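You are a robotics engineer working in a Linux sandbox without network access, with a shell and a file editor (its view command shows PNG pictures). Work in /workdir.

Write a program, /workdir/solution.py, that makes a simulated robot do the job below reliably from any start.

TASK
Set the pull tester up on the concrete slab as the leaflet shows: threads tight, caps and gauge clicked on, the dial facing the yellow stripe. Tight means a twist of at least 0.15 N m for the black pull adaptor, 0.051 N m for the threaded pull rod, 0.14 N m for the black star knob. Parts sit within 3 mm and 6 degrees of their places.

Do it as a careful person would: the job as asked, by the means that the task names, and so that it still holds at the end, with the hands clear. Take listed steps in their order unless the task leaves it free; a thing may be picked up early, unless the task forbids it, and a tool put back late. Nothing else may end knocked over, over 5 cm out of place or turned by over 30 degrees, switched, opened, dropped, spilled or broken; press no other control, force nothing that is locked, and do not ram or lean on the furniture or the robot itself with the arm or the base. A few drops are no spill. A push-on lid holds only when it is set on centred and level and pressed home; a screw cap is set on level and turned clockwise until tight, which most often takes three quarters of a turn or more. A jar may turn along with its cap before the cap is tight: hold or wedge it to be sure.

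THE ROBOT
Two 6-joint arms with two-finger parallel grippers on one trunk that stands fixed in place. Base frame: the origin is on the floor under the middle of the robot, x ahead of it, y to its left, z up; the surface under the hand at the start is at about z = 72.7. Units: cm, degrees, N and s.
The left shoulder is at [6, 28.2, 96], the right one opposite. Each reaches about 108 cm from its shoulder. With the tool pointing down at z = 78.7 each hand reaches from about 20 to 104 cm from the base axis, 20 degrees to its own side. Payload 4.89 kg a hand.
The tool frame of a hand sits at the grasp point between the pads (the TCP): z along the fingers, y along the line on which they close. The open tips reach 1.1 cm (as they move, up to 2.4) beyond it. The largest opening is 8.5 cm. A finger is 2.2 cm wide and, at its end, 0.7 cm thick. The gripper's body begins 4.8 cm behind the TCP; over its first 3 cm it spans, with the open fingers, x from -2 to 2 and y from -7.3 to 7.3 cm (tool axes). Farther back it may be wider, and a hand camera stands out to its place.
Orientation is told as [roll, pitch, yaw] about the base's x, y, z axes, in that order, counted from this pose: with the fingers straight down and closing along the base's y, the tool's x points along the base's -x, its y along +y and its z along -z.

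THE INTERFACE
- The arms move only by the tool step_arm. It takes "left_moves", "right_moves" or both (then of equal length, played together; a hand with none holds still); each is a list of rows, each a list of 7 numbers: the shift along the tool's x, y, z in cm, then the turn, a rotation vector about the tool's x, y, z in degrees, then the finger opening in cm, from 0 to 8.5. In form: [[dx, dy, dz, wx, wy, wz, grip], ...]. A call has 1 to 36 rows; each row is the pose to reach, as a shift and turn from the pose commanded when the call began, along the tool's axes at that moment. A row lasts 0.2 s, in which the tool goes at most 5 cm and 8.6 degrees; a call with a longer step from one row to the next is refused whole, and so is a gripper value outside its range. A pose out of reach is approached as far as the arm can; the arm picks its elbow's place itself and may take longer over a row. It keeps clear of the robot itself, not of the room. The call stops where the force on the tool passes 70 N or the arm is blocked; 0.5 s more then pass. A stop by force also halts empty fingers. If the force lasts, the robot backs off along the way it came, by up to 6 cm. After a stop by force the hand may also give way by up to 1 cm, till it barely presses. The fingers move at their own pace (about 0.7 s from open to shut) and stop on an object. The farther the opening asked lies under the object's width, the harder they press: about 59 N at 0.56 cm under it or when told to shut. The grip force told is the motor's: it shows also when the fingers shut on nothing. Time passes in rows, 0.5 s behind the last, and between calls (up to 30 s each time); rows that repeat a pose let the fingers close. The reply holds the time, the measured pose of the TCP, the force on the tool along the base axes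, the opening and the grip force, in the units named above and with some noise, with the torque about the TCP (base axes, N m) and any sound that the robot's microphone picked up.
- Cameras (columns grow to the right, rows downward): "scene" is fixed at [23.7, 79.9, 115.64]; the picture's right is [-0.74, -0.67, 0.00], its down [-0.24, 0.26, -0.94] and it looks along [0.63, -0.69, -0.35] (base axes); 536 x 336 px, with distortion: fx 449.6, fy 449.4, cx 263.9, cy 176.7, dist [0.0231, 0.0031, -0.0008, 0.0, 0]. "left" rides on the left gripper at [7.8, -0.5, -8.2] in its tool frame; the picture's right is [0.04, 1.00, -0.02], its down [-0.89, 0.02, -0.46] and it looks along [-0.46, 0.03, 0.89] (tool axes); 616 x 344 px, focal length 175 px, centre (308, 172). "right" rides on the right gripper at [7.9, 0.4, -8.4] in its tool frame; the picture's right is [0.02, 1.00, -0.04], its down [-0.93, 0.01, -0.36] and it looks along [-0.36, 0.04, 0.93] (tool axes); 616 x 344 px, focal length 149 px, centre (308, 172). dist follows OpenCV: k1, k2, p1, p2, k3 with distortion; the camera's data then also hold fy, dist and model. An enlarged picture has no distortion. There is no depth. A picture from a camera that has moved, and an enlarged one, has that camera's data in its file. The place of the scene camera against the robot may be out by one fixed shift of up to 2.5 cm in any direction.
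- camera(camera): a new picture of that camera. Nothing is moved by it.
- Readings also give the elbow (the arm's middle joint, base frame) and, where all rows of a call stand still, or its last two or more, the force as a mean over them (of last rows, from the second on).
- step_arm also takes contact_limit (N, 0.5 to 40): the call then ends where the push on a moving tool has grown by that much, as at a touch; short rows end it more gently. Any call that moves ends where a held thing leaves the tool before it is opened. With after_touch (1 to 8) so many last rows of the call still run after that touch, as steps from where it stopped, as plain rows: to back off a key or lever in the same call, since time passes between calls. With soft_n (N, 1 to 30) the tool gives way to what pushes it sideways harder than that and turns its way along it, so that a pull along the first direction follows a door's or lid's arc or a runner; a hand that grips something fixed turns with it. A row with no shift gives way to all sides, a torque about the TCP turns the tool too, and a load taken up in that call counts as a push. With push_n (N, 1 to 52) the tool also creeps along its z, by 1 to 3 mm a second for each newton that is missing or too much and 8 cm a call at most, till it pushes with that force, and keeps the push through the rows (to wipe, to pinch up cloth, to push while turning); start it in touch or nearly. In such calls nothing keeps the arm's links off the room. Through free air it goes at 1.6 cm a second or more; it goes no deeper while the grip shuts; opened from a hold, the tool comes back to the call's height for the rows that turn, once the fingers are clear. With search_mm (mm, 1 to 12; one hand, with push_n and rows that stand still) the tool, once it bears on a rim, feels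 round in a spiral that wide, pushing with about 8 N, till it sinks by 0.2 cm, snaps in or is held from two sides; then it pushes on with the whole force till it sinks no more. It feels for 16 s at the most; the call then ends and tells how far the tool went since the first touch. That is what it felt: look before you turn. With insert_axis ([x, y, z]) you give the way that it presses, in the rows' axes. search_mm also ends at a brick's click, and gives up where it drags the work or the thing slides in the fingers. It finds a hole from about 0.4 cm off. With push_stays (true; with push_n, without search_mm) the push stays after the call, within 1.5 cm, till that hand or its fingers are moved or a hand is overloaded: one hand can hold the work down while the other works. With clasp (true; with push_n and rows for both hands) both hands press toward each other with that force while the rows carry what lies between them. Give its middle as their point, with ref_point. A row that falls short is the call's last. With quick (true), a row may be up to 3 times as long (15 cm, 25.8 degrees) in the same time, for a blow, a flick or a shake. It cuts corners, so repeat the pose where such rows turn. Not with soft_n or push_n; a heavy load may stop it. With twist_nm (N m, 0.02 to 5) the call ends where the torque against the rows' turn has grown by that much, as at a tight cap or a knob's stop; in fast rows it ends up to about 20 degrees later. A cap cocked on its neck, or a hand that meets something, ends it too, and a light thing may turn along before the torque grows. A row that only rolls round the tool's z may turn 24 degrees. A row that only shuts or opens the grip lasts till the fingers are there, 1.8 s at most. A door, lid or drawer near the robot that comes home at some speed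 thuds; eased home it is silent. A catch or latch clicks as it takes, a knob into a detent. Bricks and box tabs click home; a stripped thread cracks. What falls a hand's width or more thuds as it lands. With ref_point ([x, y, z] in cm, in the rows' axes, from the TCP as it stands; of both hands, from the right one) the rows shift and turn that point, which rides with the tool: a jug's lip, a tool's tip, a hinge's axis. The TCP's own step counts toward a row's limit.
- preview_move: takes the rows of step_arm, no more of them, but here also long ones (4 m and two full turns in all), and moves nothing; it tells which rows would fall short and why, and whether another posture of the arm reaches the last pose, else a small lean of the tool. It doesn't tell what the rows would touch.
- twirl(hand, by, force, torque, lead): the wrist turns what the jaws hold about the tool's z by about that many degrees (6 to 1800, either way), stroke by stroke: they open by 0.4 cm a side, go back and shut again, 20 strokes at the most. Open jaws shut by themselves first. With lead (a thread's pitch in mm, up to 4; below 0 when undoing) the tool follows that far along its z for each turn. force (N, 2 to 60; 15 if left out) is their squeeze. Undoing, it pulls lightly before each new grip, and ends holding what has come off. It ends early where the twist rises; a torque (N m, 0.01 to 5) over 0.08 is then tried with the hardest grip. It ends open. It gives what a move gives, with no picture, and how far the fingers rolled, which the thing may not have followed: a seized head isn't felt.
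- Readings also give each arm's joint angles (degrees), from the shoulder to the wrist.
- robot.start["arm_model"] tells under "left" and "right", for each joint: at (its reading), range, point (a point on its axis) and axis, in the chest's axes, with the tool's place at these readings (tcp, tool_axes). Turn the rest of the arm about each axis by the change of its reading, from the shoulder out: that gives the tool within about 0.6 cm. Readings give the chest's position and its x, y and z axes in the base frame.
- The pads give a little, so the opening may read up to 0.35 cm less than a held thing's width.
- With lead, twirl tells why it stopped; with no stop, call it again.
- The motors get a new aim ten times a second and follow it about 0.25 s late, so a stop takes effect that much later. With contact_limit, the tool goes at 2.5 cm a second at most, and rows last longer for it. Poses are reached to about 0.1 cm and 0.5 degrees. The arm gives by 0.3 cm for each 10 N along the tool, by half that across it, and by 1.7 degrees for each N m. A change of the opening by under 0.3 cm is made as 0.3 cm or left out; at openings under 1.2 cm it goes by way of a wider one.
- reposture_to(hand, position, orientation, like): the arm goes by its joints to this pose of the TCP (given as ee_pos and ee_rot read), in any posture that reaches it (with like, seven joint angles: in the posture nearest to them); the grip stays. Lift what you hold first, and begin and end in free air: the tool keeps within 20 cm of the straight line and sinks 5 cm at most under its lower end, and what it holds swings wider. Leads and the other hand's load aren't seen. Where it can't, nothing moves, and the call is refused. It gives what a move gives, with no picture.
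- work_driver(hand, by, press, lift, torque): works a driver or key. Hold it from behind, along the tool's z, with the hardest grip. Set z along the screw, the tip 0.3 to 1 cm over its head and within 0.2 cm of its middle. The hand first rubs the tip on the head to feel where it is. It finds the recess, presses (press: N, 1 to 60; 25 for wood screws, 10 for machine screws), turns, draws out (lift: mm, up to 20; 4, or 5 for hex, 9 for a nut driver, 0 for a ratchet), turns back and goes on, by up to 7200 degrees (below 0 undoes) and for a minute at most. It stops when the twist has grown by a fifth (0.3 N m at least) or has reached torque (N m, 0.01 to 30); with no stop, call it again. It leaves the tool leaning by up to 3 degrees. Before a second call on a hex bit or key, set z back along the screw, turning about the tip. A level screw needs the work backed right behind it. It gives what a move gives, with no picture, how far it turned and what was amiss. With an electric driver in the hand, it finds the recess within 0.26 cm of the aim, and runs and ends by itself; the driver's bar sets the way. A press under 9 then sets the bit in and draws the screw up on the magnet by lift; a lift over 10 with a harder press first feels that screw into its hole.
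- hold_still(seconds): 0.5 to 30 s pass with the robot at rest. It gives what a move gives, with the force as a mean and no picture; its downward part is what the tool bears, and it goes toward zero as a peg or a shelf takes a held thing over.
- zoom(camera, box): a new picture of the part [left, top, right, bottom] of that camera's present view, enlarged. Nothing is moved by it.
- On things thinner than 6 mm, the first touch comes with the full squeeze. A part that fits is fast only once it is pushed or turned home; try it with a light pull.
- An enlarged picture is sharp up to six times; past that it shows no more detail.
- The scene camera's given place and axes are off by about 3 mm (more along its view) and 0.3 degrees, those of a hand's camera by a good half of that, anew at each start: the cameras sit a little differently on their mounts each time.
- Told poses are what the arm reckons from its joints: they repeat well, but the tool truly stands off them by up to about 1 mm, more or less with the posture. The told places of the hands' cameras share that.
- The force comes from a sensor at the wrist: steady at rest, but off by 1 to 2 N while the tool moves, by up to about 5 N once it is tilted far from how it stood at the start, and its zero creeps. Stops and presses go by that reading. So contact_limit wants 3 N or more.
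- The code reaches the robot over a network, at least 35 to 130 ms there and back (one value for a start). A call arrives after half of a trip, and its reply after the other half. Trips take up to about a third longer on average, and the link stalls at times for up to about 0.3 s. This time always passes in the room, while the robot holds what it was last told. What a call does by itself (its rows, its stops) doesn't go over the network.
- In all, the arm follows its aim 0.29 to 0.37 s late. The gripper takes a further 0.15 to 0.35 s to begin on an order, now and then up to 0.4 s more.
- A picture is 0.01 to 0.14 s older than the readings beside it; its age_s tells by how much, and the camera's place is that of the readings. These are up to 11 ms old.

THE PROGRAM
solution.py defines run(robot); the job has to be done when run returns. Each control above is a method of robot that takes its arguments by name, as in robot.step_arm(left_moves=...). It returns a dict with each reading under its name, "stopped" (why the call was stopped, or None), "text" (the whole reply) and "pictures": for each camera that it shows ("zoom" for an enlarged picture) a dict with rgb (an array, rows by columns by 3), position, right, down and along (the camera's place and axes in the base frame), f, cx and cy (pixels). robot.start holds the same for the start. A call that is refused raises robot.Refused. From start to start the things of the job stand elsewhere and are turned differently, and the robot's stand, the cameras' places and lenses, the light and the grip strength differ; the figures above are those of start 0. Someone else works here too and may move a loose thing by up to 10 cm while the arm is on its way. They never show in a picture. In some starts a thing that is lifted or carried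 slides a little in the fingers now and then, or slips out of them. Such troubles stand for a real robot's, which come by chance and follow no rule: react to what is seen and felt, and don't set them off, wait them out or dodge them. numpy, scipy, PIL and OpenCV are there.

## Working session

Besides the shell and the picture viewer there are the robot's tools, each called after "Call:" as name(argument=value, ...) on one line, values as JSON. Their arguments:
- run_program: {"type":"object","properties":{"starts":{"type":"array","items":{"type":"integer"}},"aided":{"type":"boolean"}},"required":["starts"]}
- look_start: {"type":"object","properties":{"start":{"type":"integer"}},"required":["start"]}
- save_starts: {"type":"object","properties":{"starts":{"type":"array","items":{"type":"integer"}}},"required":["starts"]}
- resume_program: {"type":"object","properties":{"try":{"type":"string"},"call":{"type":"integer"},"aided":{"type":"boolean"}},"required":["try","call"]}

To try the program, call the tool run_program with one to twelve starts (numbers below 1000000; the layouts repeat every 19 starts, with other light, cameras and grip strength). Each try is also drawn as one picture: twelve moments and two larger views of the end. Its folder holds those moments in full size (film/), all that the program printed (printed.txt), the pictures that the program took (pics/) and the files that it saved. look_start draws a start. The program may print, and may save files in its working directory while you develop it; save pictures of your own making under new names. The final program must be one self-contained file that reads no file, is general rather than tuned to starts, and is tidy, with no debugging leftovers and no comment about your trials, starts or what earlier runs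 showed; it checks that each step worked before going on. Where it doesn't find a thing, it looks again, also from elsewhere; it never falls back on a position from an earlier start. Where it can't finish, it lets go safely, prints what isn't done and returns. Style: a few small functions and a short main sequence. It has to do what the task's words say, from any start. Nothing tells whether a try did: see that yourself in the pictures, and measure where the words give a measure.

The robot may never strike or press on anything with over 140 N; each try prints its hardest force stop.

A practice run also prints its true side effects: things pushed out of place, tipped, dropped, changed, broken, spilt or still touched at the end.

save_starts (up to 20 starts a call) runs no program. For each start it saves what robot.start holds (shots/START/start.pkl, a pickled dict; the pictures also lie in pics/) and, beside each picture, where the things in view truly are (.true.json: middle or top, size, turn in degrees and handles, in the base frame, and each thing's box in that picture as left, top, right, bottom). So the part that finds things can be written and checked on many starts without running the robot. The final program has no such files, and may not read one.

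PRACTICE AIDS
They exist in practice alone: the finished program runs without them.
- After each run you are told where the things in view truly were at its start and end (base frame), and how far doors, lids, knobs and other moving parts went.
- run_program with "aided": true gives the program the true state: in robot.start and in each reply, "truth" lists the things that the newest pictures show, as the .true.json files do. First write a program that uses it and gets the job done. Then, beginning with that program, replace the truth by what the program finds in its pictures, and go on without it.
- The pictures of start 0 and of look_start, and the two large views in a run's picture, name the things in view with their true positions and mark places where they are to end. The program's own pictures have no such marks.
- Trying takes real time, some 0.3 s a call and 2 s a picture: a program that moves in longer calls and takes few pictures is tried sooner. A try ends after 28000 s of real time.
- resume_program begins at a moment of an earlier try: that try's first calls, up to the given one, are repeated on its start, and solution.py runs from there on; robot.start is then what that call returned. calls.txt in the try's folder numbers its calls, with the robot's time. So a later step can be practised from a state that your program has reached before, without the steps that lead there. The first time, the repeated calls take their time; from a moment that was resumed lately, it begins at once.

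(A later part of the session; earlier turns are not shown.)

Call:
run_program(starts=[0,2,3,4,5,8,9,12,13,14,15,18], aided=true)

```text
start 0: the program ran to its end; ended at 152 s after 114 calls; force stops 0; side effects: none; picture: runs/020_start0/film.png
truly, at the start (base frame, cm): tester foot plate middle [68.5, 33.5, 73.3], turned 132.0 degrees; red tester bridge middle [84.7, 42.2, 73.8], turned 170.0 degrees; blue load cell middle [88.2, 28.5, 74.1], turned 166.0 degrees; tester leg middle [92.0, -13.8, 79.1], turned 112.0 degrees; bearing washer middle [83.6, -20.7, 74.7], turned -93.0 degrees; tester leg middle [91.9, -19.4, 79.1], turned 110.0 degrees; bearing washer middle [83.4, -27.4, 74.7], turned 95.0 degrees; brass ball cage middle [83.8, -14.0, 74.7], turned -89.0 degrees; black pull adaptor middle [97.6, -6.1, 74.3], turned 5.0 degrees; threaded pull rod middle [91.7, -25.1, 80.6], turned 53.0 degrees; black star knob middle [71.4, -33.2, 75.3], turned -92.0 degrees; load gauge middle [105.1, -11.6, 73.8], turned 20.0 degrees; black leg cap middle [65.3, -9.6, 73.6], turned 97.0 degrees; black leg cap middle [105.5, 6.6, 73.6], turned -83.0 degrees; concrete test slab middle [85.1, 8.4, 76.6], turned -84.0 degrees; tester parts board middle [83.0, -22.7, 74.1], turned -92.0 degrees
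truly, at the end (base frame, cm): tester foot plate middle [68.5, 33.5, 73.3], turned 132.0 degrees; red tester bridge middle [84.7, 42.2, 73.8], turned 170.0 degrees; blue load cell middle [88.2, 28.5, 74.1], turned 166.0 degrees; tester leg middle [92.0, -13.8, 79.1], turned 112.0 degrees; bearing washer middle [83.6, -20.7, 74.7], turned -93.0 degrees; tester leg middle [91.9, -19.4, 79.1], turned 110.0 degrees; bearing washer middle [83.4, -27.4, 74.7], turned 95.0 degrees; brass ball cage middle [83.8, -14.0, 74.7], turned -89.0 degrees; black pull adaptor middle [97.6, -6.1, 74.3], turned 5.0 degrees; threaded pull rod middle [91.7, -25.1, 80.6], turned 53.0 degrees; black star knob middle [71.4, -33.2, 75.3], turned -92.0 degrees; load gauge middle [105.1, -11.6, 73.8], turned 20.0 degrees; black leg cap middle [65.3, -9.6, 73.6], turned 97.0 degrees; black leg cap middle [105.5, 6.6, 73.6], turned -83.0 degrees; concrete test slab middle [85.1, 8.4, 76.6], turned -84.0 degrees; tester parts board middle [83.0, -22.7, 74.1], turned -92.0 degrees
solution.py:874: RuntimeWarning: invalid value encountered in arccos
  return np.degrees(np.arccos(min(1, -(poses @ grasp)[:, 2, 2].min())))

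start 2: the program did not end by itself; ended at 140 s after 111 calls; force stops 0; side effects: none; picture: runs/020_start2/film.png
truly, at the start (base frame, cm): tester foot plate middle [52.1, 45.7, 73.6], turned -109.0 degrees; red tester bridge middle [67.7, 37.9, 74.1], turned 71.0 degrees; blue load cell middle [77.0, 28.5, 74.5], turned 50.0 degrees; tester leg middle [74.5, -11.7, 79.8], turned 67.0 degrees; bearing washer middle [65.7, -19.0, 75.1], turned 104.0 degrees; tester leg middle [74.3, -17.6, 79.8], turned 172.0 degrees; bearing washer middle [65.5, -26.0, 75.1], turned 89.0 degrees; brass ball cage middle [65.9, -12.0, 75.1], turned -108.0 degrees; black pull adaptor middle [85.4, 18.5, 74.7], turned 22.0 degrees; threaded pull rod middle [74.2, -23.5, 81.3], turned 48.0 degrees; black star knob middle [54.3, -40.2, 74.7], turned -145.0 degrees; load gauge middle [69.9, -40.1, 74.2], turned -61.0 degrees; black leg cap middle [47.6, -24.5, 73.9], turned 123.0 degrees; black leg cap middle [57.2, -16.5, 74.9], turned -173.0 degrees; tester parts board middle [65.1, -21.1, 74.4], turned -92.0 degrees; concrete test slab middle [67.4, 10.8, 77.1], turned -65.0 degrees
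truly, at the end (base frame, cm): tester foot plate middle [52.1, 45.7, 73.6], turned -109.0 degrees; red tester bridge middle [67.7, 37.9, 74.1], turned 71.0 degrees; blue load cell middle [77.0, 28.5, 74.5], turned 50.0 degrees; tester leg middle [74.5, -11.7, 79.8], turned 67.0 degrees; bearing washer middle [65.7, -19.0, 75.1], turned 104.0 degrees; tester leg middle [74.3, -17.6, 79.8], turned 172.0 degrees; bearing washer middle [65.5, -26.0, 75.1], turned 89.0 degrees; brass ball cage middle [65.9, -12.0, 75.1], turned -108.0 degrees; black pull adaptor middle [85.4, 18.5, 74.7], turned 22.0 degrees; threaded pull rod middle [74.2, -23.5, 81.3], turned 48.0 degrees; black star knob middle [54.3, -40.2, 74.7], turned -145.0 degrees; load gauge middle [69.9, -40.1, 74.2], turned -61.0 degrees; black leg cap middle [47.6, -24.5, 73.9], turned 123.0 degrees; black leg cap middle [57.2, -16.5, 74.9], turned -173.0 degrees; concrete test slab middle [67.4, 10.8, 77.1], turned -65.0 degrees; tester parts board middle [65.1, -21.1, 74.4], turned -92.0 degrees

start 3: the program ran to its end; ended at 1447 s after 776 calls; force stops 0; side effects: none; picture: runs/020_start3/film.png
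truly, at the start (base frame, cm): tester foot plate middle [45.8, 26.5, 73.1], turned -93.0 degrees; red tester bridge middle [61.8, 41.0, 73.5], turned 144.0 degrees; blue load cell middle [64.0, 30.7, 73.9], turned -127.0 degrees; tester leg middle [67.3, -18.9, 78.4], turned -106.0 degrees; bearing washer middle [60.0, -17.2, 74.4], turned 69.0 degrees; tester leg middle [65.9, -23.8, 78.4], turned -106.0 degrees; bearing washer middle [56.6, -28.9, 74.4], turned -106.0 degrees; brass ball cage middle [58.3, -23.1, 74.4], turned 64.0 degrees; black pull adaptor middle [77.0, 0.7, 74.0], turned 160.0 degrees; threaded pull rod middle [64.5, -28.8, 79.7], turned -129.0 degrees; black star knob middle [45.3, -22.3, 74.0], turned -47.0 degrees; load gauge middle [79.1, -16.0, 73.6], turned -46.0 degrees; black leg cap middle [48.9, 0.5, 73.3], turned 85.0 degrees; black leg cap middle [40.7, -2.2, 73.3], turned 15.0 degrees; concrete test slab middle [59.4, 8.1, 76.1], turned -55.0 degrees; tester parts board middle [57.3, -24.7, 73.8], turned -106.0 degrees
truly, at the end (base frame, cm): tester foot plate middle [59.5, 8.1, 78.7], turned -55.0 degrees; red tester bridge middle [59.5, 8.1, 85.7], turned 124.0 degrees; blue load cell middle [57.4, 6.8, 87.5], turned -56.0 degrees; tester leg middle [63.1, 2.9, 82.7], turned -23.0 degrees; bearing washer middle [59.5, 8.1, 90.1], turned 84.0 degrees; tester leg middle [55.9, 13.3, 82.7], turned -69.0 degrees; bearing washer middle [59.5, 8.1, 89.1], turned -72.0 degrees; brass ball cage middle [59.4, 8.1, 89.6], turned 106.0 degrees; black pull adaptor middle [59.4, 8.1, 79.7], turned -118.0 degrees; threaded pull rod middle [59.4, 8.1, 85.9], turned 178.0 degrees; black star knob middle [59.4, 8.1, 91.8], turned 155.0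 degrees; load gauge middle [54.7, 4.9, 91.1], turned -55.0 degrees; black leg cap middle [63.1, 2.9, 87.0], turned 38.0 degrees; black leg cap middle [55.9, 13.3, 87.0], turned 47.0 degrees; tester parts board middle [57.3, -24.7, 73.8], turned -106.0 degrees
solution.py:874: RuntimeWarning: invalid value encountered in arccos
  return np.degrees(np.arccos(min(1, -(poses @ grasp)[:, 2, 2].min())))

start 4: the program ran to its end; ended at 1376 s after 743 calls; force stops 0; side effects: none; picture: runs/020_start4/film.png
truly, at the start (base frame, cm): tester foot plate middle [48.3, 31.7, 74.0], turned -85.0 degrees; red tester bridge middle [69.1, 31.6, 74.5], turned 129.0 degrees; blue load cell middle [80.9, 28.1, 74.8], turned 179.0 degrees; tester leg middle [69.7, -16.4, 80.0], turned -11.0 degrees; bearing washer middle [63.6, -25.8, 75.4], turned 103.0 degrees; tester leg middle [71.3, -21.9, 80.0], turned 117.0 degrees; bearing washer middle [65.5, -32.3, 75.4], turned -71.0 degrees; brass ball cage middle [61.8, -19.2, 75.5], turned 103.0 degrees; black pull adaptor middle [48.2, 4.1, 75.1], turned -133.0 degrees; threaded pull rod middle [72.9, -27.5, 81.4], turned -65.0 degrees; black star knob middle [50.0, -14.5, 75.1], turned -76.0 degrees; load gauge middle [97.4, -12.8, 74.5], turned -104.0 degrees; black leg cap middle [96.2, -18.7, 74.3], turned 173.0 degrees; black leg cap middle [51.6, -7.4, 74.3], turned 48.0 degrees; tester parts board middle [63.7, -27.9, 74.8], turned -74.0 degrees; concrete test slab middle [65.0, 5.7, 77.4], turned -80.0 degrees
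truly, at the end (base frame, cm): tester foot plate middle [64.9, 5.7, 80.3], turned -79.0 degrees; red tester bridge middle [65.0, 5.7, 88.1], turned 101.0 degrees; blue load cell middle [62.3, 5.2, 90.1], turned -78.0 degrees; tester leg middle [66.4, -1.3, 84.7], turned 37.0 degrees; bearing washer middle [64.9, 5.7, 93.0], turned 133.0 degrees; tester leg middle [63.5, 12.7, 84.7], turned -164.0 degrees; bearing washer middle [64.9, 5.7, 91.9], turned -61.0 degrees; brass ball cage middle [64.9, 5.7, 92.4], turned 139.0 degrees; black pull adaptor middle [64.9, 5.7, 81.4], turned -123.0 degrees; threaded pull rod middle [64.9, 5.7, 88.3], turned -108.0 degrees; black star knob middle [64.9, 5.7, 95.0], turned 62.0 degrees; load gauge middle [58.6, 4.4, 94.2], turned -78.0 degrees; black leg cap middle [66.4, -1.3, 89.6], turned 165.0 degrees; black leg cap middle [63.5, 12.7, 89.6], turned 66.0 degrees
solution.py:874: RuntimeWarning: invalid value encountered in arccos
  return np.degrees(np.arccos(min(1, -(poses @ grasp)[:, 2, 2].min())))

start 5: the program ran to its end; ended at 1667 s after 1003 calls; force stops 0; side effects: none; picture: runs/020_start5/film.png
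truly, at the start (base frame, cm): tester foot plate middle [53.5, 34.6, 73.7], turned -116.0 degrees; red tester bridge middle [64.4, 36.7, 74.1], turned -90.0 degrees; blue load cell middle [76.9, 24.9, 74.4], turned -55.0 degrees; tester leg middle [77.2, -11.9, 79.0], turned 77.0 degrees; bearing washer middle [70.2, -18.9, 75.0], turned -76.0 degrees; tester leg middle [77.9, -22.1, 79.0], turned -3.0 degrees; bearing washer middle [70.6, -24.8, 75.0], turned 116.0 degrees; brass ball cage middle [69.8, -12.8, 75.0], turned 76.0 degrees; black pull adaptor middle [88.0, -32.1, 74.6], turned -24.0 degrees; threaded pull rod middle [77.6, -17.0, 80.3], turned -54.0 degrees; black star knob middle [61.1, -37.8, 74.6], turned -80.0 degrees; load gauge middle [71.8, -36.7, 74.2], turned 50.0 degrees; black leg cap middle [82.9, -12.1, 73.9], turned 141.0 degrees; black leg cap middle [55.9, 6.8, 73.9], turned -155.0 degrees; tester parts board middle [69.9, -20.7, 74.4], turned -86.0 degrees; concrete test slab middle [69.2, 9.1, 76.7], turned -112.0 degrees
truly, at the end (base frame, cm): tester foot plate middle [69.3, 9.1, 79.3], turned -112.0 degrees; red tester bridge middle [69.3, 9.1, 86.2], turned -113.0 degrees; blue load cell middle [67.1, 10.0, 88.0], turned -113.0 degrees; tester leg middle [71.8, 14.9, 83.2], turned 92.0 degrees; bearing washer middle [69.3, 9.1, 89.5], turned -62.0 degrees; tester leg middle [66.9, 3.3, 83.2], turned 31.0 degrees; bearing washer middle [69.3, 9.1, 90.6], turned 129.0 degrees; brass ball cage middle [69.3, 9.1, 90.0], turned 95.0 degrees; black pull adaptor middle [69.3, 9.1, 80.2], turned -176.0 degrees; threaded pull rod middle [69.3, 9.1, 86.4], turned -90.0 degrees; black star knob middle [69.3, 9.1, 92.3], turned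 172.0 degrees; load gauge middle [80.7, -2.7, 74.2], turned -130.0 degrees; black leg cap middle [71.8, 14.9, 87.5], turned 161.0 degrees; black leg cap middle [66.9, 3.3, 87.5], turned 151.0 degrees; concrete test slab middle [69.3, 9.1, 76.7], turned -112.0 degrees; pull tester leaflet middle [97.0, 28.2, 87.4], turned -88.0 degrees

start 8: the program ran to its end; ended at 674 s after 334 calls; force stops 0; side effects: none; picture: runs/020_start8/film.png
truly, at the start (base frame, cm): tester foot plate middle [59.1, 19.7, 73.6], turned 108.0 degrees; red tester bridge middle [75.9, 27.7, 74.1], turned -135.0 degrees; blue load cell middle [91.2, 16.1, 74.4], turned 165.0 degrees; tester leg middle [94.1, -24.1, 79.1], turned 147.0 degrees; bearing washer middle [86.4, -25.2, 74.9], turned -91.0 degrees; tester leg middle [94.5, -29.4, 79.1], turned -126.0 degrees; bearing washer middle [87.4, -37.8, 74.9], turned -75.0 degrees; brass ball cage middle [86.9, -31.5, 75.0], turned -92.0 degrees; black pull adaptor middle [60.8, 7.5, 74.6], turned -85.0 degrees; threaded pull rod middle [95.0, -34.7, 80.5], turned -11.0 degrees; black star knob middle [67.0, -23.9, 74.6], turned 88.0 degrees; load gauge middle [79.0, -45.8, 75.0], turned 165.0 degrees; black leg cap middle [81.7, -37.9, 74.7], turned -72.0 degrees; black leg cap middle [87.9, -12.0, 73.9], turned 22.0 degrees; concrete test slab middle [71.6, 0.0, 76.7], turned -126.0 degrees; tester parts board middle [86.6, -33.5, 74.3], turned -85.0 degrees
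truly, at the end (base frame, cm): tester foot plate middle [71.6, 0.1, 79.4], turned -125.0 degrees; red tester bridge middle [75.9, 27.7, 74.1], turned -135.0 degrees; blue load cell middle [91.2, 16.1, 74.4], turned 165.0 degrees; tester leg middle [78.6, -6.0, 74.1], turned -36.0 degrees; bearing washer middle [86.4, -25.2, 74.9], turned -91.0 degrees; tester leg middle [94.5, -29.4, 79.1], turned -126.0 degrees; bearing washer middle [87.4, -37.8, 74.9], turned -75.0 degrees; brass ball cage middle [86.9, -31.5, 75.0], turned -92.0 degrees; black pull adaptor middle [71.5, 0.1, 80.4], turned -137.0 degrees; threaded pull rod middle [71.5, 0.1, 86.8], turned 165.0 degrees; black star knob middle [67.0, -23.9, 74.6], turned 88.0 degrees; load gauge middle [79.0, -45.8, 75.0], turned 165.0 degrees; black leg cap middle [81.7, -37.9, 74.7], turned -72.0 degrees; black leg cap middle [94.0, 19.2, 73.9], turned -143.0 degrees; concrete test slab middle [71.5, 0.1, 76.7], turned -126.0 degrees; pull tester leaflet middle [108.4, 11.8, 86.9], turned -89.0 degrees

start 9: the program ran to its end; ended at 153 s after 114 calls; force stops 0; side effects: none; picture: runs/020_start9/film.png
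truly, at the start (base frame, cm): tester foot plate middle [72.9, 29.5, 73.3], turned -111.0 degrees; red tester bridge middle [84.7, 33.9, 73.7], turned -98.0 degrees; blue load cell middle [96.3, 33.4, 74.1], turned 78.0 degrees; tester leg middle [88.2, -14.5, 79.4], turned 175.0 degrees; bearing washer middle [79.6, -15.1, 74.7], turned 110.0 degrees; tester leg middle [88.3, -20.4, 79.4], turned 177.0 degrees; bearing washer middle [79.7, -29.2, 74.7], turned 75.0 degrees; brass ball cage middle [79.6, -22.1, 74.8], turned -83.0 degrees; black pull adaptor middle [70.2, 3.4, 74.3], turned -1.0 degrees; threaded pull rod middle [88.3, -26.4, 80.9], turned 174.0 degrees; black star knob middle [93.7, -46.1, 74.3], turned -82.0 degrees; load gauge middle [98.0, -22.9, 73.8], turned 123.0 degrees; black leg cap middle [73.6, -43.2, 73.5], turned -10.0 degrees; black leg cap middle [67.9, -12.6, 74.5], turned -126.0 degrees; tester parts board middle [79.1, -24.3, 74.1], turned -89.0 degrees; concrete test slab middle [84.2, 6.0, 76.7], turned -76.0 degrees
truly, at the end (base frame, cm): tester foot plate middle [72.9, 29.5, 73.3], turned -111.0 degrees; red tester bridge middle [84.7, 33.9, 73.7], turned -98.0 degrees; blue load cell middle [96.3, 33.4, 74.1], turned 78.0 degrees; tester leg middle [88.2, -14.5, 79.4], turned 175.0 degrees; bearing washer middle [79.6, -15.1, 74.7], turned 110.0 degrees; tester leg middle [88.3, -20.4, 79.4], turned 177.0 degrees; bearing washer middle [79.7, -29.2, 74.7], turned 75.0 degrees; brass ball cage middle [79.6, -22.1, 74.8], turned -83.0 degrees; black pull adaptor middle [70.2, 3.4, 74.3], turned -1.0 degrees; threaded pull rod middle [88.3, -26.4, 80.9], turned 174.0 degrees; black star knob middle [93.7, -46.1, 74.3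], turned -82.0 degrees; load gauge middle [98.0, -22.9, 73.8], turned 123.0 degrees; black leg cap middle [73.6, -43.2, 73.5], turned -10.0 degrees; black leg cap middle [67.9, -12.6, 74.5], turned -126.0 degrees; concrete test slab middle [84.2, 6.0, 76.7], turned -76.0 degrees; tester parts board middle [79.1, -24.3, 74.1], turned -89.0 degrees

start 12: the program ran to its end; ended at 143 s after 114 calls; force stops 0; side effects: none; picture: runs/020_start12/film.png
truly, at the start (base frame, cm): tester foot plate middle [30.6, 23.1, 73.0], turned 85.0 degrees; red tester bridge middle [41.8, 30.6, 73.4], turned -91.0 degrees; blue load cell middle [60.4, 23.9, 73.8], turned 86.0 degrees; tester leg middle [50.8, -20.1, 79.0], turned -169.0 degrees; bearing washer middle [41.2, -26.1, 74.4], turned 80.0 degrees; tester leg middle [49.9, -25.9, 79.0], turned -106.0 degrees; bearing washer middle [40.1, -32.9, 74.4], turned -105.0 degrees; brass ball cage middle [42.3, -19.3, 74.4], turned -96.0 degrees; black pull adaptor middle [42.5, -47.2, 74.0], turned -26.0 degrees; threaded pull rod middle [48.9, -31.7, 80.5], turned 140.0 degrees; black star knob middle [31.0, 0.1, 74.0], turned -82.0 degrees; load gauge middle [34.5, -22.3, 74.4], turned -28.0 degrees; black leg cap middle [58.2, -7.3, 73.2], turned 172.0 degrees; black leg cap middle [23.5, -41.0, 73.2], turned 124.0 degrees; concrete test slab middle [46.2, 1.4, 76.4], turned -93.0 degrees; pull tester leaflet middle [79.1, 9.0, 85.3], turned -93.0 degrees
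truly, at the end (base frame, cm): tester foot plate middle [30.6, 23.1, 73.0], turned 85.0 degrees; red tester bridge middle [41.8, 30.6, 73.4], turned -91.0 degrees; blue load cell middle [60.4, 23.9, 73.8], turned 86.0 degrees; tester leg middle [50.8, -20.1, 79.0], turned -169.0 degrees; bearing washer middle [41.2, -26.1, 74.4], turned 80.0 degrees; tester leg middle [49.9, -25.9, 79.0], turned -106.0 degrees; bearing washer middle [40.1, -32.9, 74.4], turned -105.0 degrees; brass ball cage middle [42.3, -19.3, 74.4], turned -96.0 degrees; black pull adaptor middle [42.5, -47.2, 74.0], turned -26.0 degrees; threaded pull rod middle [48.9, -31.7, 80.5], turned 140.0 degrees; black star knob middle [31.0, 0.1, 74.0], turned -82.0 degrees; load gauge middle [34.5, -22.3, 74.4], turned -28.0 degrees; black leg cap middle [58.2, -7.3, 73.2], turned 172.0 degrees; black leg cap middle [23.5, -41.0, 73.2], turned 124.0 degrees; concrete test slab middle [46.2, 1.4, 76.4], turned -93.0 degrees; tester parts board middle [40.4, -28.1, 73.8], turned -99.0 degrees

start 13: the program ran to its end; ended at 138 s after 112 calls; force stops 0; side effects: none; picture: runs/020_start13/film.png
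truly, at the start (base frame, cm): tester foot plate middle [60.6, 31.2, 74.3], turned 110.0 degrees; red tester bridge middle [74.1, 32.7, 74.8], turned -47.0 degrees; blue load cell middle [89.7, 47.3, 75.1], turned 170.0 degrees; tester leg middle [78.1, -18.1, 80.4], turned 45.0 degrees; bearing washer middle [69.4, -13.0, 75.7], turned -83.0 degrees; tester leg middle [78.3, -23.9, 80.4], turned 157.0 degrees; bearing washer middle [69.6, -19.9, 75.7], turned 97.0 degrees; brass ball cage middle [69.8, -26.9, 75.8], turned 92.0 degrees; black pull adaptor middle [101.6, -26.6, 75.3], turned -149.0 degrees; threaded pull rod middle [77.9, -12.2, 81.8], turned 178.0 degrees; black star knob middle [75.1, -41.0, 75.3], turned -12.0 degrees; load gauge middle [90.8, 0.7, 74.8], turned 143.0 degrees; black leg cap middle [93.2, -16.5, 74.5], turned -85.0 degrees; black leg cap middle [59.0, -13.6, 75.5], turned -133.0 degrees; tester parts board middle [69.1, -22.1, 75.1], turned -88.0 degrees; concrete test slab middle [76.3, 7.2, 77.7], turned -92.0 degrees
truly, at the end (base frame, cm): tester foot plate middle [60.6, 31.2, 74.3], turned 110.0 degrees; red tester bridge middle [74.1, 32.7, 74.8], turned -47.0 degrees; blue load cell middle [89.7, 47.3, 75.1], turned 170.0 degrees; tester leg middle [78.1, -18.1, 80.4], turned 45.0 degrees; bearing washer middle [69.4, -13.0, 75.7], turned -83.0 degrees; tester leg middle [78.3, -23.9, 80.4], turned 157.0 degrees; bearing washer middle [69.6, -19.9, 75.7], turned 97.0 degrees; brass ball cage middle [69.8, -26.9, 75.8], turned 92.0 degrees; black pull adaptor middle [101.6, -26.6, 75.3], turned -149.0 degrees; threaded pull rod middle [77.9, -12.2, 81.8], turned 178.0 degrees; black star knob middle [75.1, -41.0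, 75.3], turned -12.0 degrees; load gauge middle [90.8, 0.7, 74.8], turned 143.0 degrees; black leg cap middle [93.2, -16.5, 74.5], turned -85.0 degrees; black leg cap middle [59.0, -13.6, 75.5], turned -133.0 degrees; tester parts board middle [69.1, -22.1, 75.1], turned -88.0 degrees; concrete test slab middle [76.3, 7.2, 77.7], turned -92.0 degrees
solution.py:874: RuntimeWarning: invalid value encountered in arccos
  return np.degrees(np.arccos(min(1, -(poses @ grasp)[:, 2, 2].min())))

start 14: the program ran to its end; ended at 1375 s after 766 calls; force stops 0; side effects: none; picture: runs/020_start14/film.png
truly, at the start (base frame, cm): tester foot plate middle [52.2, 34.5, 74.3], turned 32.0 degrees; red tester bridge middle [46.0, -1.8, 74.8], turned 103.0 degrees; blue load cell middle [60.7, 18.7, 75.2], turned 179.0 degrees; tester leg middle [65.1, -39.0, 80.3], turned -124.0 degrees; bearing washer middle [56.0, -36.8, 75.7], turned -79.0 degrees; tester leg middle [63.9, -33.4, 80.3], turned -86.0 degrees; bearing washer middle [57.5, -43.4, 75.7], turned 83.0 degrees; brass ball cage middle [54.6, -30.1, 75.8], turned 85.0 degrees; black pull adaptor middle [40.0, -44.0, 75.4], turned -91.0 degrees; threaded pull rod middle [62.6, -27.8, 81.7], turned 7.0 degrees; black star knob middle [62.3, -58.7, 75.4], turned 39.0 degrees; load gauge middle [79.3, -37.3, 74.9], turned -164.0 degrees; black leg cap middle [41.7, -25.6, 74.6], turned -17.0 degrees; black leg cap middle [55.2, -48.3, 75.5], turned 76.0 degrees; concrete test slab middle [62.0, -9.0, 77.7], turned -92.0 degrees; tester parts board middle [56.0, -38.9, 75.1], turned -77.0 degrees
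truly, at the end (base frame, cm): tester foot plate middle [61.9, -9.1, 80.6], turned -91.0 degrees; red tester bridge middle [61.9, -9.0, 88.4], turned 89.0 degrees; blue load cell middle [59.2, -8.9, 90.4], turned -92.0 degrees; tester leg middle [61.8, -16.2, 85.0], turned -64.0 degrees; bearing washer middle [62.0, -9.1, 93.3], turned -60.0 degrees; tester leg middle [62.0, -1.9, 85.0], turned -13.0 degrees; bearing washer middle [62.0, -9.1, 92.2], turned 72.0 degrees; brass ball cage middle [61.9, -9.1, 92.7], turned 118.0 degrees; black pull adaptor middle [61.9, -9.1, 81.7], turned 48.0 degrees; threaded pull rod middle [61.9, -9.1, 88.6], turned -124.0 degrees; black star knob middle [61.9, -9.1, 95.2], turned -153.0 degrees; load gauge middle [55.4, -8.8, 94.5], turned -91.0 degrees; black leg cap middle [62.0, -1.9, 89.9], turned 82.0 degrees; black leg cap middle [61.8, -16.2, 89.9], turned 110.0 degrees; tester parts board middle [56.0, -38.9, 75.1], turned -77.0 degrees

start 15: the program ran to its end; ended at 1084 s after 547 calls; force stops 0; side effects: none; picture: runs/020_start15/film.png
truly, at the start (base frame, cm): tester foot plate middle [80.3, 24.6, 73.8], turned 85.0 degrees; red tester bridge middle [66.9, 22.2, 74.2], turned -107.0 degrees; blue load cell middle [56.6, 27.7, 74.6], turned -32.0 degrees; tester leg middle [78.3, -22.0, 79.7], turned -16.0 degrees; bearing washer middle [69.8, -28.9, 75.2], turned -85.0 degrees; tester leg middle [77.8, -33.4, 79.7], turned 174.0 degrees; bearing washer middle [69.4, -35.6, 75.2], turned 105.0 degrees; brass ball cage middle [70.0, -22.2, 75.2], turned -90.0 degrees; black pull adaptor middle [89.7, -18.9, 74.8], turned 141.0 degrees; threaded pull rod middle [78.1, -27.7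, 81.1], turned 48.0 degrees; black star knob middle [85.0, -41.5, 74.8], turned 177.0 degrees; load gauge middle [77.8, -50.1, 74.3], turned -74.0 degrees; black leg cap middle [72.7, -40.4, 75.0], turned 38.0 degrees; black leg cap middle [62.2, -52.3, 74.0], turned -52.0 degrees; tester parts board middle [69.1, -30.9, 74.5], turned -93.0 degrees; concrete test slab middle [75.1, -3.5, 77.1], turned -93.0 degrees
truly, at the end (base frame, cm): tester foot plate middle [75.0, -3.5, 80.0], turned -93.0 degrees; red tester bridge middle [74.9, -3.4, 87.7], turned -93.0 degrees; blue load cell middle [90.5, -22.7, 74.6], turned -35.0 degrees; tester leg middle [75.3, 3.6, 84.3], turned 16.0 degrees; bearing washer middle [69.8, -28.9, 75.2], turned -85.0 degrees; tester leg middle [74.6, -10.5, 84.3], turned -149.0 degrees; bearing washer middle [69.4, -35.6, 75.2], turned 105.0 degrees; brass ball cage middle [70.0, -22.2, 75.2], turned -90.0 degrees; black pull adaptor middle [75.0, -3.5, 81.0], turned 97.0 degrees; threaded pull rod middle [75.0, -3.5, 87.9], turned -132.0 degrees; black star knob middle [85.0, -41.5, 74.8], turned 177.0 degrees; load gauge middle [77.8, -50.1, 74.3], turned -74.0 degrees; black leg cap middle [75.3, 3.6, 89.2], turned 94.0 degrees; black leg cap middle [74.6, -10.5, 89.2], turned 20.0 degrees; concrete test slab middle [75.0, -3.5, 77.1], turned -93.0 degrees

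start 18: the program ran to its end; ended at 1383 s after 813 calls; force stops 0; side effects: none; picture: runs/020_start18/film.png
truly, at the start (base frame, cm): tester foot plate middle [36.3, 29.2, 74.6], turned 85.0 degrees; red tester bridge middle [52.8, 32.9, 75.0], turned -67.0 degrees; blue load cell middle [63.8, 30.8, 75.3], turned 51.0 degrees; tester leg middle [56.5, -16.3, 79.8], turned -87.0 degrees; bearing washer middle [49.5, -23.2, 75.8], turned 74.0 degrees; tester leg middle [56.8, -21.4, 79.8], turned 14.0 degrees; bearing washer middle [49.8, -29.2, 75.8], turned -76.0 degrees; brass ball cage middle [49.1, -17.2, 75.9], turned -80.0 degrees; black pull adaptor middle [32.5, 6.9, 75.5], turned -172.0 degrees; threaded pull rod middle [57.1, -26.5, 81.1], turned 107.0 degrees; black star knob middle [67.3, -17.6, 75.5], turned -92.0 degrees; load gauge middle [62.3, -29.5, 75.2], turned 90.0 degrees; black leg cap middle [38.5, -5.2, 74.8], turned 26.0 degrees; black leg cap middle [41.9, 3.8, 74.8], turned -8.0 degrees; concrete test slab middle [60.2, 5.1, 77.5], turned -49.0 degrees; tester parts board middle [49.1, -25.1, 75.2], turned -87.0 degrees
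truly, at the end (base frame, cm): tester foot plate middle [60.2, 5.1, 80.1], turned -49.0 degrees; red tester bridge middle [60.3, 5.1, 87.0], turned -49.0 degrees; blue load cell middle [58.5, 3.6, 88.8], turned -50.0 degrees; tester leg middle [56.1, 9.9, 84.0], turned -66.0 degrees; bearing washer middle [60.3, 5.1, 91.4], turned 93.0 degrees; tester leg middle [64.4, 0.4, 84.0], turned 0.0 degrees; bearing washer middle [60.2, 5.1, 90.3], turned -49.0 degrees; brass ball cage middle [60.2, 5.1, 90.8], turned -82.0 degrees; black pull adaptor middle [60.2, 5.1, 81.1], turned 137.0 degrees; threaded pull rod middle [60.2, 5.1, 87.2], turned -86.0 degrees; black star knob middle [60.2, 5.1, 93.1], turned -30.0 degrees; load gauge middle [36.6, -18.6, 75.4], turned -29.0 degrees; black leg cap middle [64.4, 0.4, 88.3], turned -4.0 degrees; black leg cap middle [56.1, 9.9, 88.3], turned -37.0 degrees; concrete test slab middle [60.2, 5.1, 77.5], turned -49.0 degrees; tester parts board middle [49.1, -25.1, 75.3], turned -87.0 degrees
```

```bash
cd /workdir; for s in 0 2 3 4 5 8 9 12 13 14 15 18; do echo "--- $s: $(grep -c '^== ' runs/020_start$s/log.txt) $(tail -1 runs/020_start$s/log.txt | cut -c1-150)"; grep -n '^The \|!!' runs/020_start$s/log.txt | cut -c1-150; done; cat runs/020_start2/printed.txt | tail; tail -3 runs/020_start2/calls.txt
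```

```text
--- 0: 0 END EXC Trouble('neither hand has a way to take it')
102:  plan_relay !! neither hand has a way to take it [114] fits [0.2 0.2 0.2]
--- 2: 0       . 71 102.8 l  [51.3, 40.72, 106.88] [0.0, -0.3, -0.2] F [0.4, 0.4, 0.2] T 0.0 g 8.51 0.3 left joints allow a turn about the tool's z of: [160.0,
--- 3: 14 END done
--- 4: 14 END done
--- 5: 14 END EXC Trouble("the gauge isn't in place")
846:The gauge: neither hand reaches it from above.
953:The gauge: neither hand reaches it from above.
1050:The gauge: neither hand reaches it from above.
1058:  persist !! the gauge isn't in place [1003] fits [0.18 0.2  0.2 ]
--- 8: 4 END EXC Trouble("the leg isn't in place")
313:The leg: it slipped out of the fingers.
324:  plan_relay !! neither hand has a way to take it [322] fits [0.13 0.13 0.14]
325:The leg: neither hand has a way to take it.
335:  persist !! the leg isn't in place [334] fits [0.09 0.09 0.14]
--- 9: 0 END EXC Trouble('neither hand has a way to take it')
108:  plan_relay !! neither hand has a way to take it [114] fits [0.21 0.21 0.22]
--- 12: 0 END EXC Trouble('neither hand has a way to take it')
108:  plan_relay !! neither hand has a way to take it [114] fits [0.41 0.41 0.43]
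--- 13: 0 END EXC Trouble('neither hand has a way to take it')
106:  plan_relay !! neither hand has a way to take it [112] fits [0.26 0.25 0.25]
--- 14: 14 END done
--- 15: 9 END EXC Trouble("the load cell isn't in place")
120:The foot plate: it slipped out of the fingers.
487:The load cell: it slipped out of the fingers.
546:The load cell: it doesn't go onto its seat.
559:  persist !! the load cell isn't in place [547] fits [0.16 0.16 0.16]
--- 18: 14 END EXC Trouble("the gauge isn't in place")
440:  inspect !! it isn't where it was [429] fits [0.01 0.01 0.01]
441:The cap: it isn't where it was.
827:The gauge: it doesn't go onto its seat.
838:  persist !! the gauge isn't in place [813] fits [0.18 0.18 0.19]
109 137.7 s zoom
110 139.5 s step_arm
111 139.5 s zoom
```

```bash
cd /workdir && free -m; cat /sys/fs/cgroup/memory.max /sys/fs/cgroup/memory.events 2>/dev/null; dmesg 2>/dev/null | tail -5; df -h /workdir | tail -1; du -sh runs; cat runs/020_start2/printed.txt
```

```text
               total        used        free      shared  buff/cache   available
Mem:            3983         281        3781          13          87        3701
Swap:              0           0           0
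/dev/vda        252G  2.8G   79G   4% /
1.4G	runs
```

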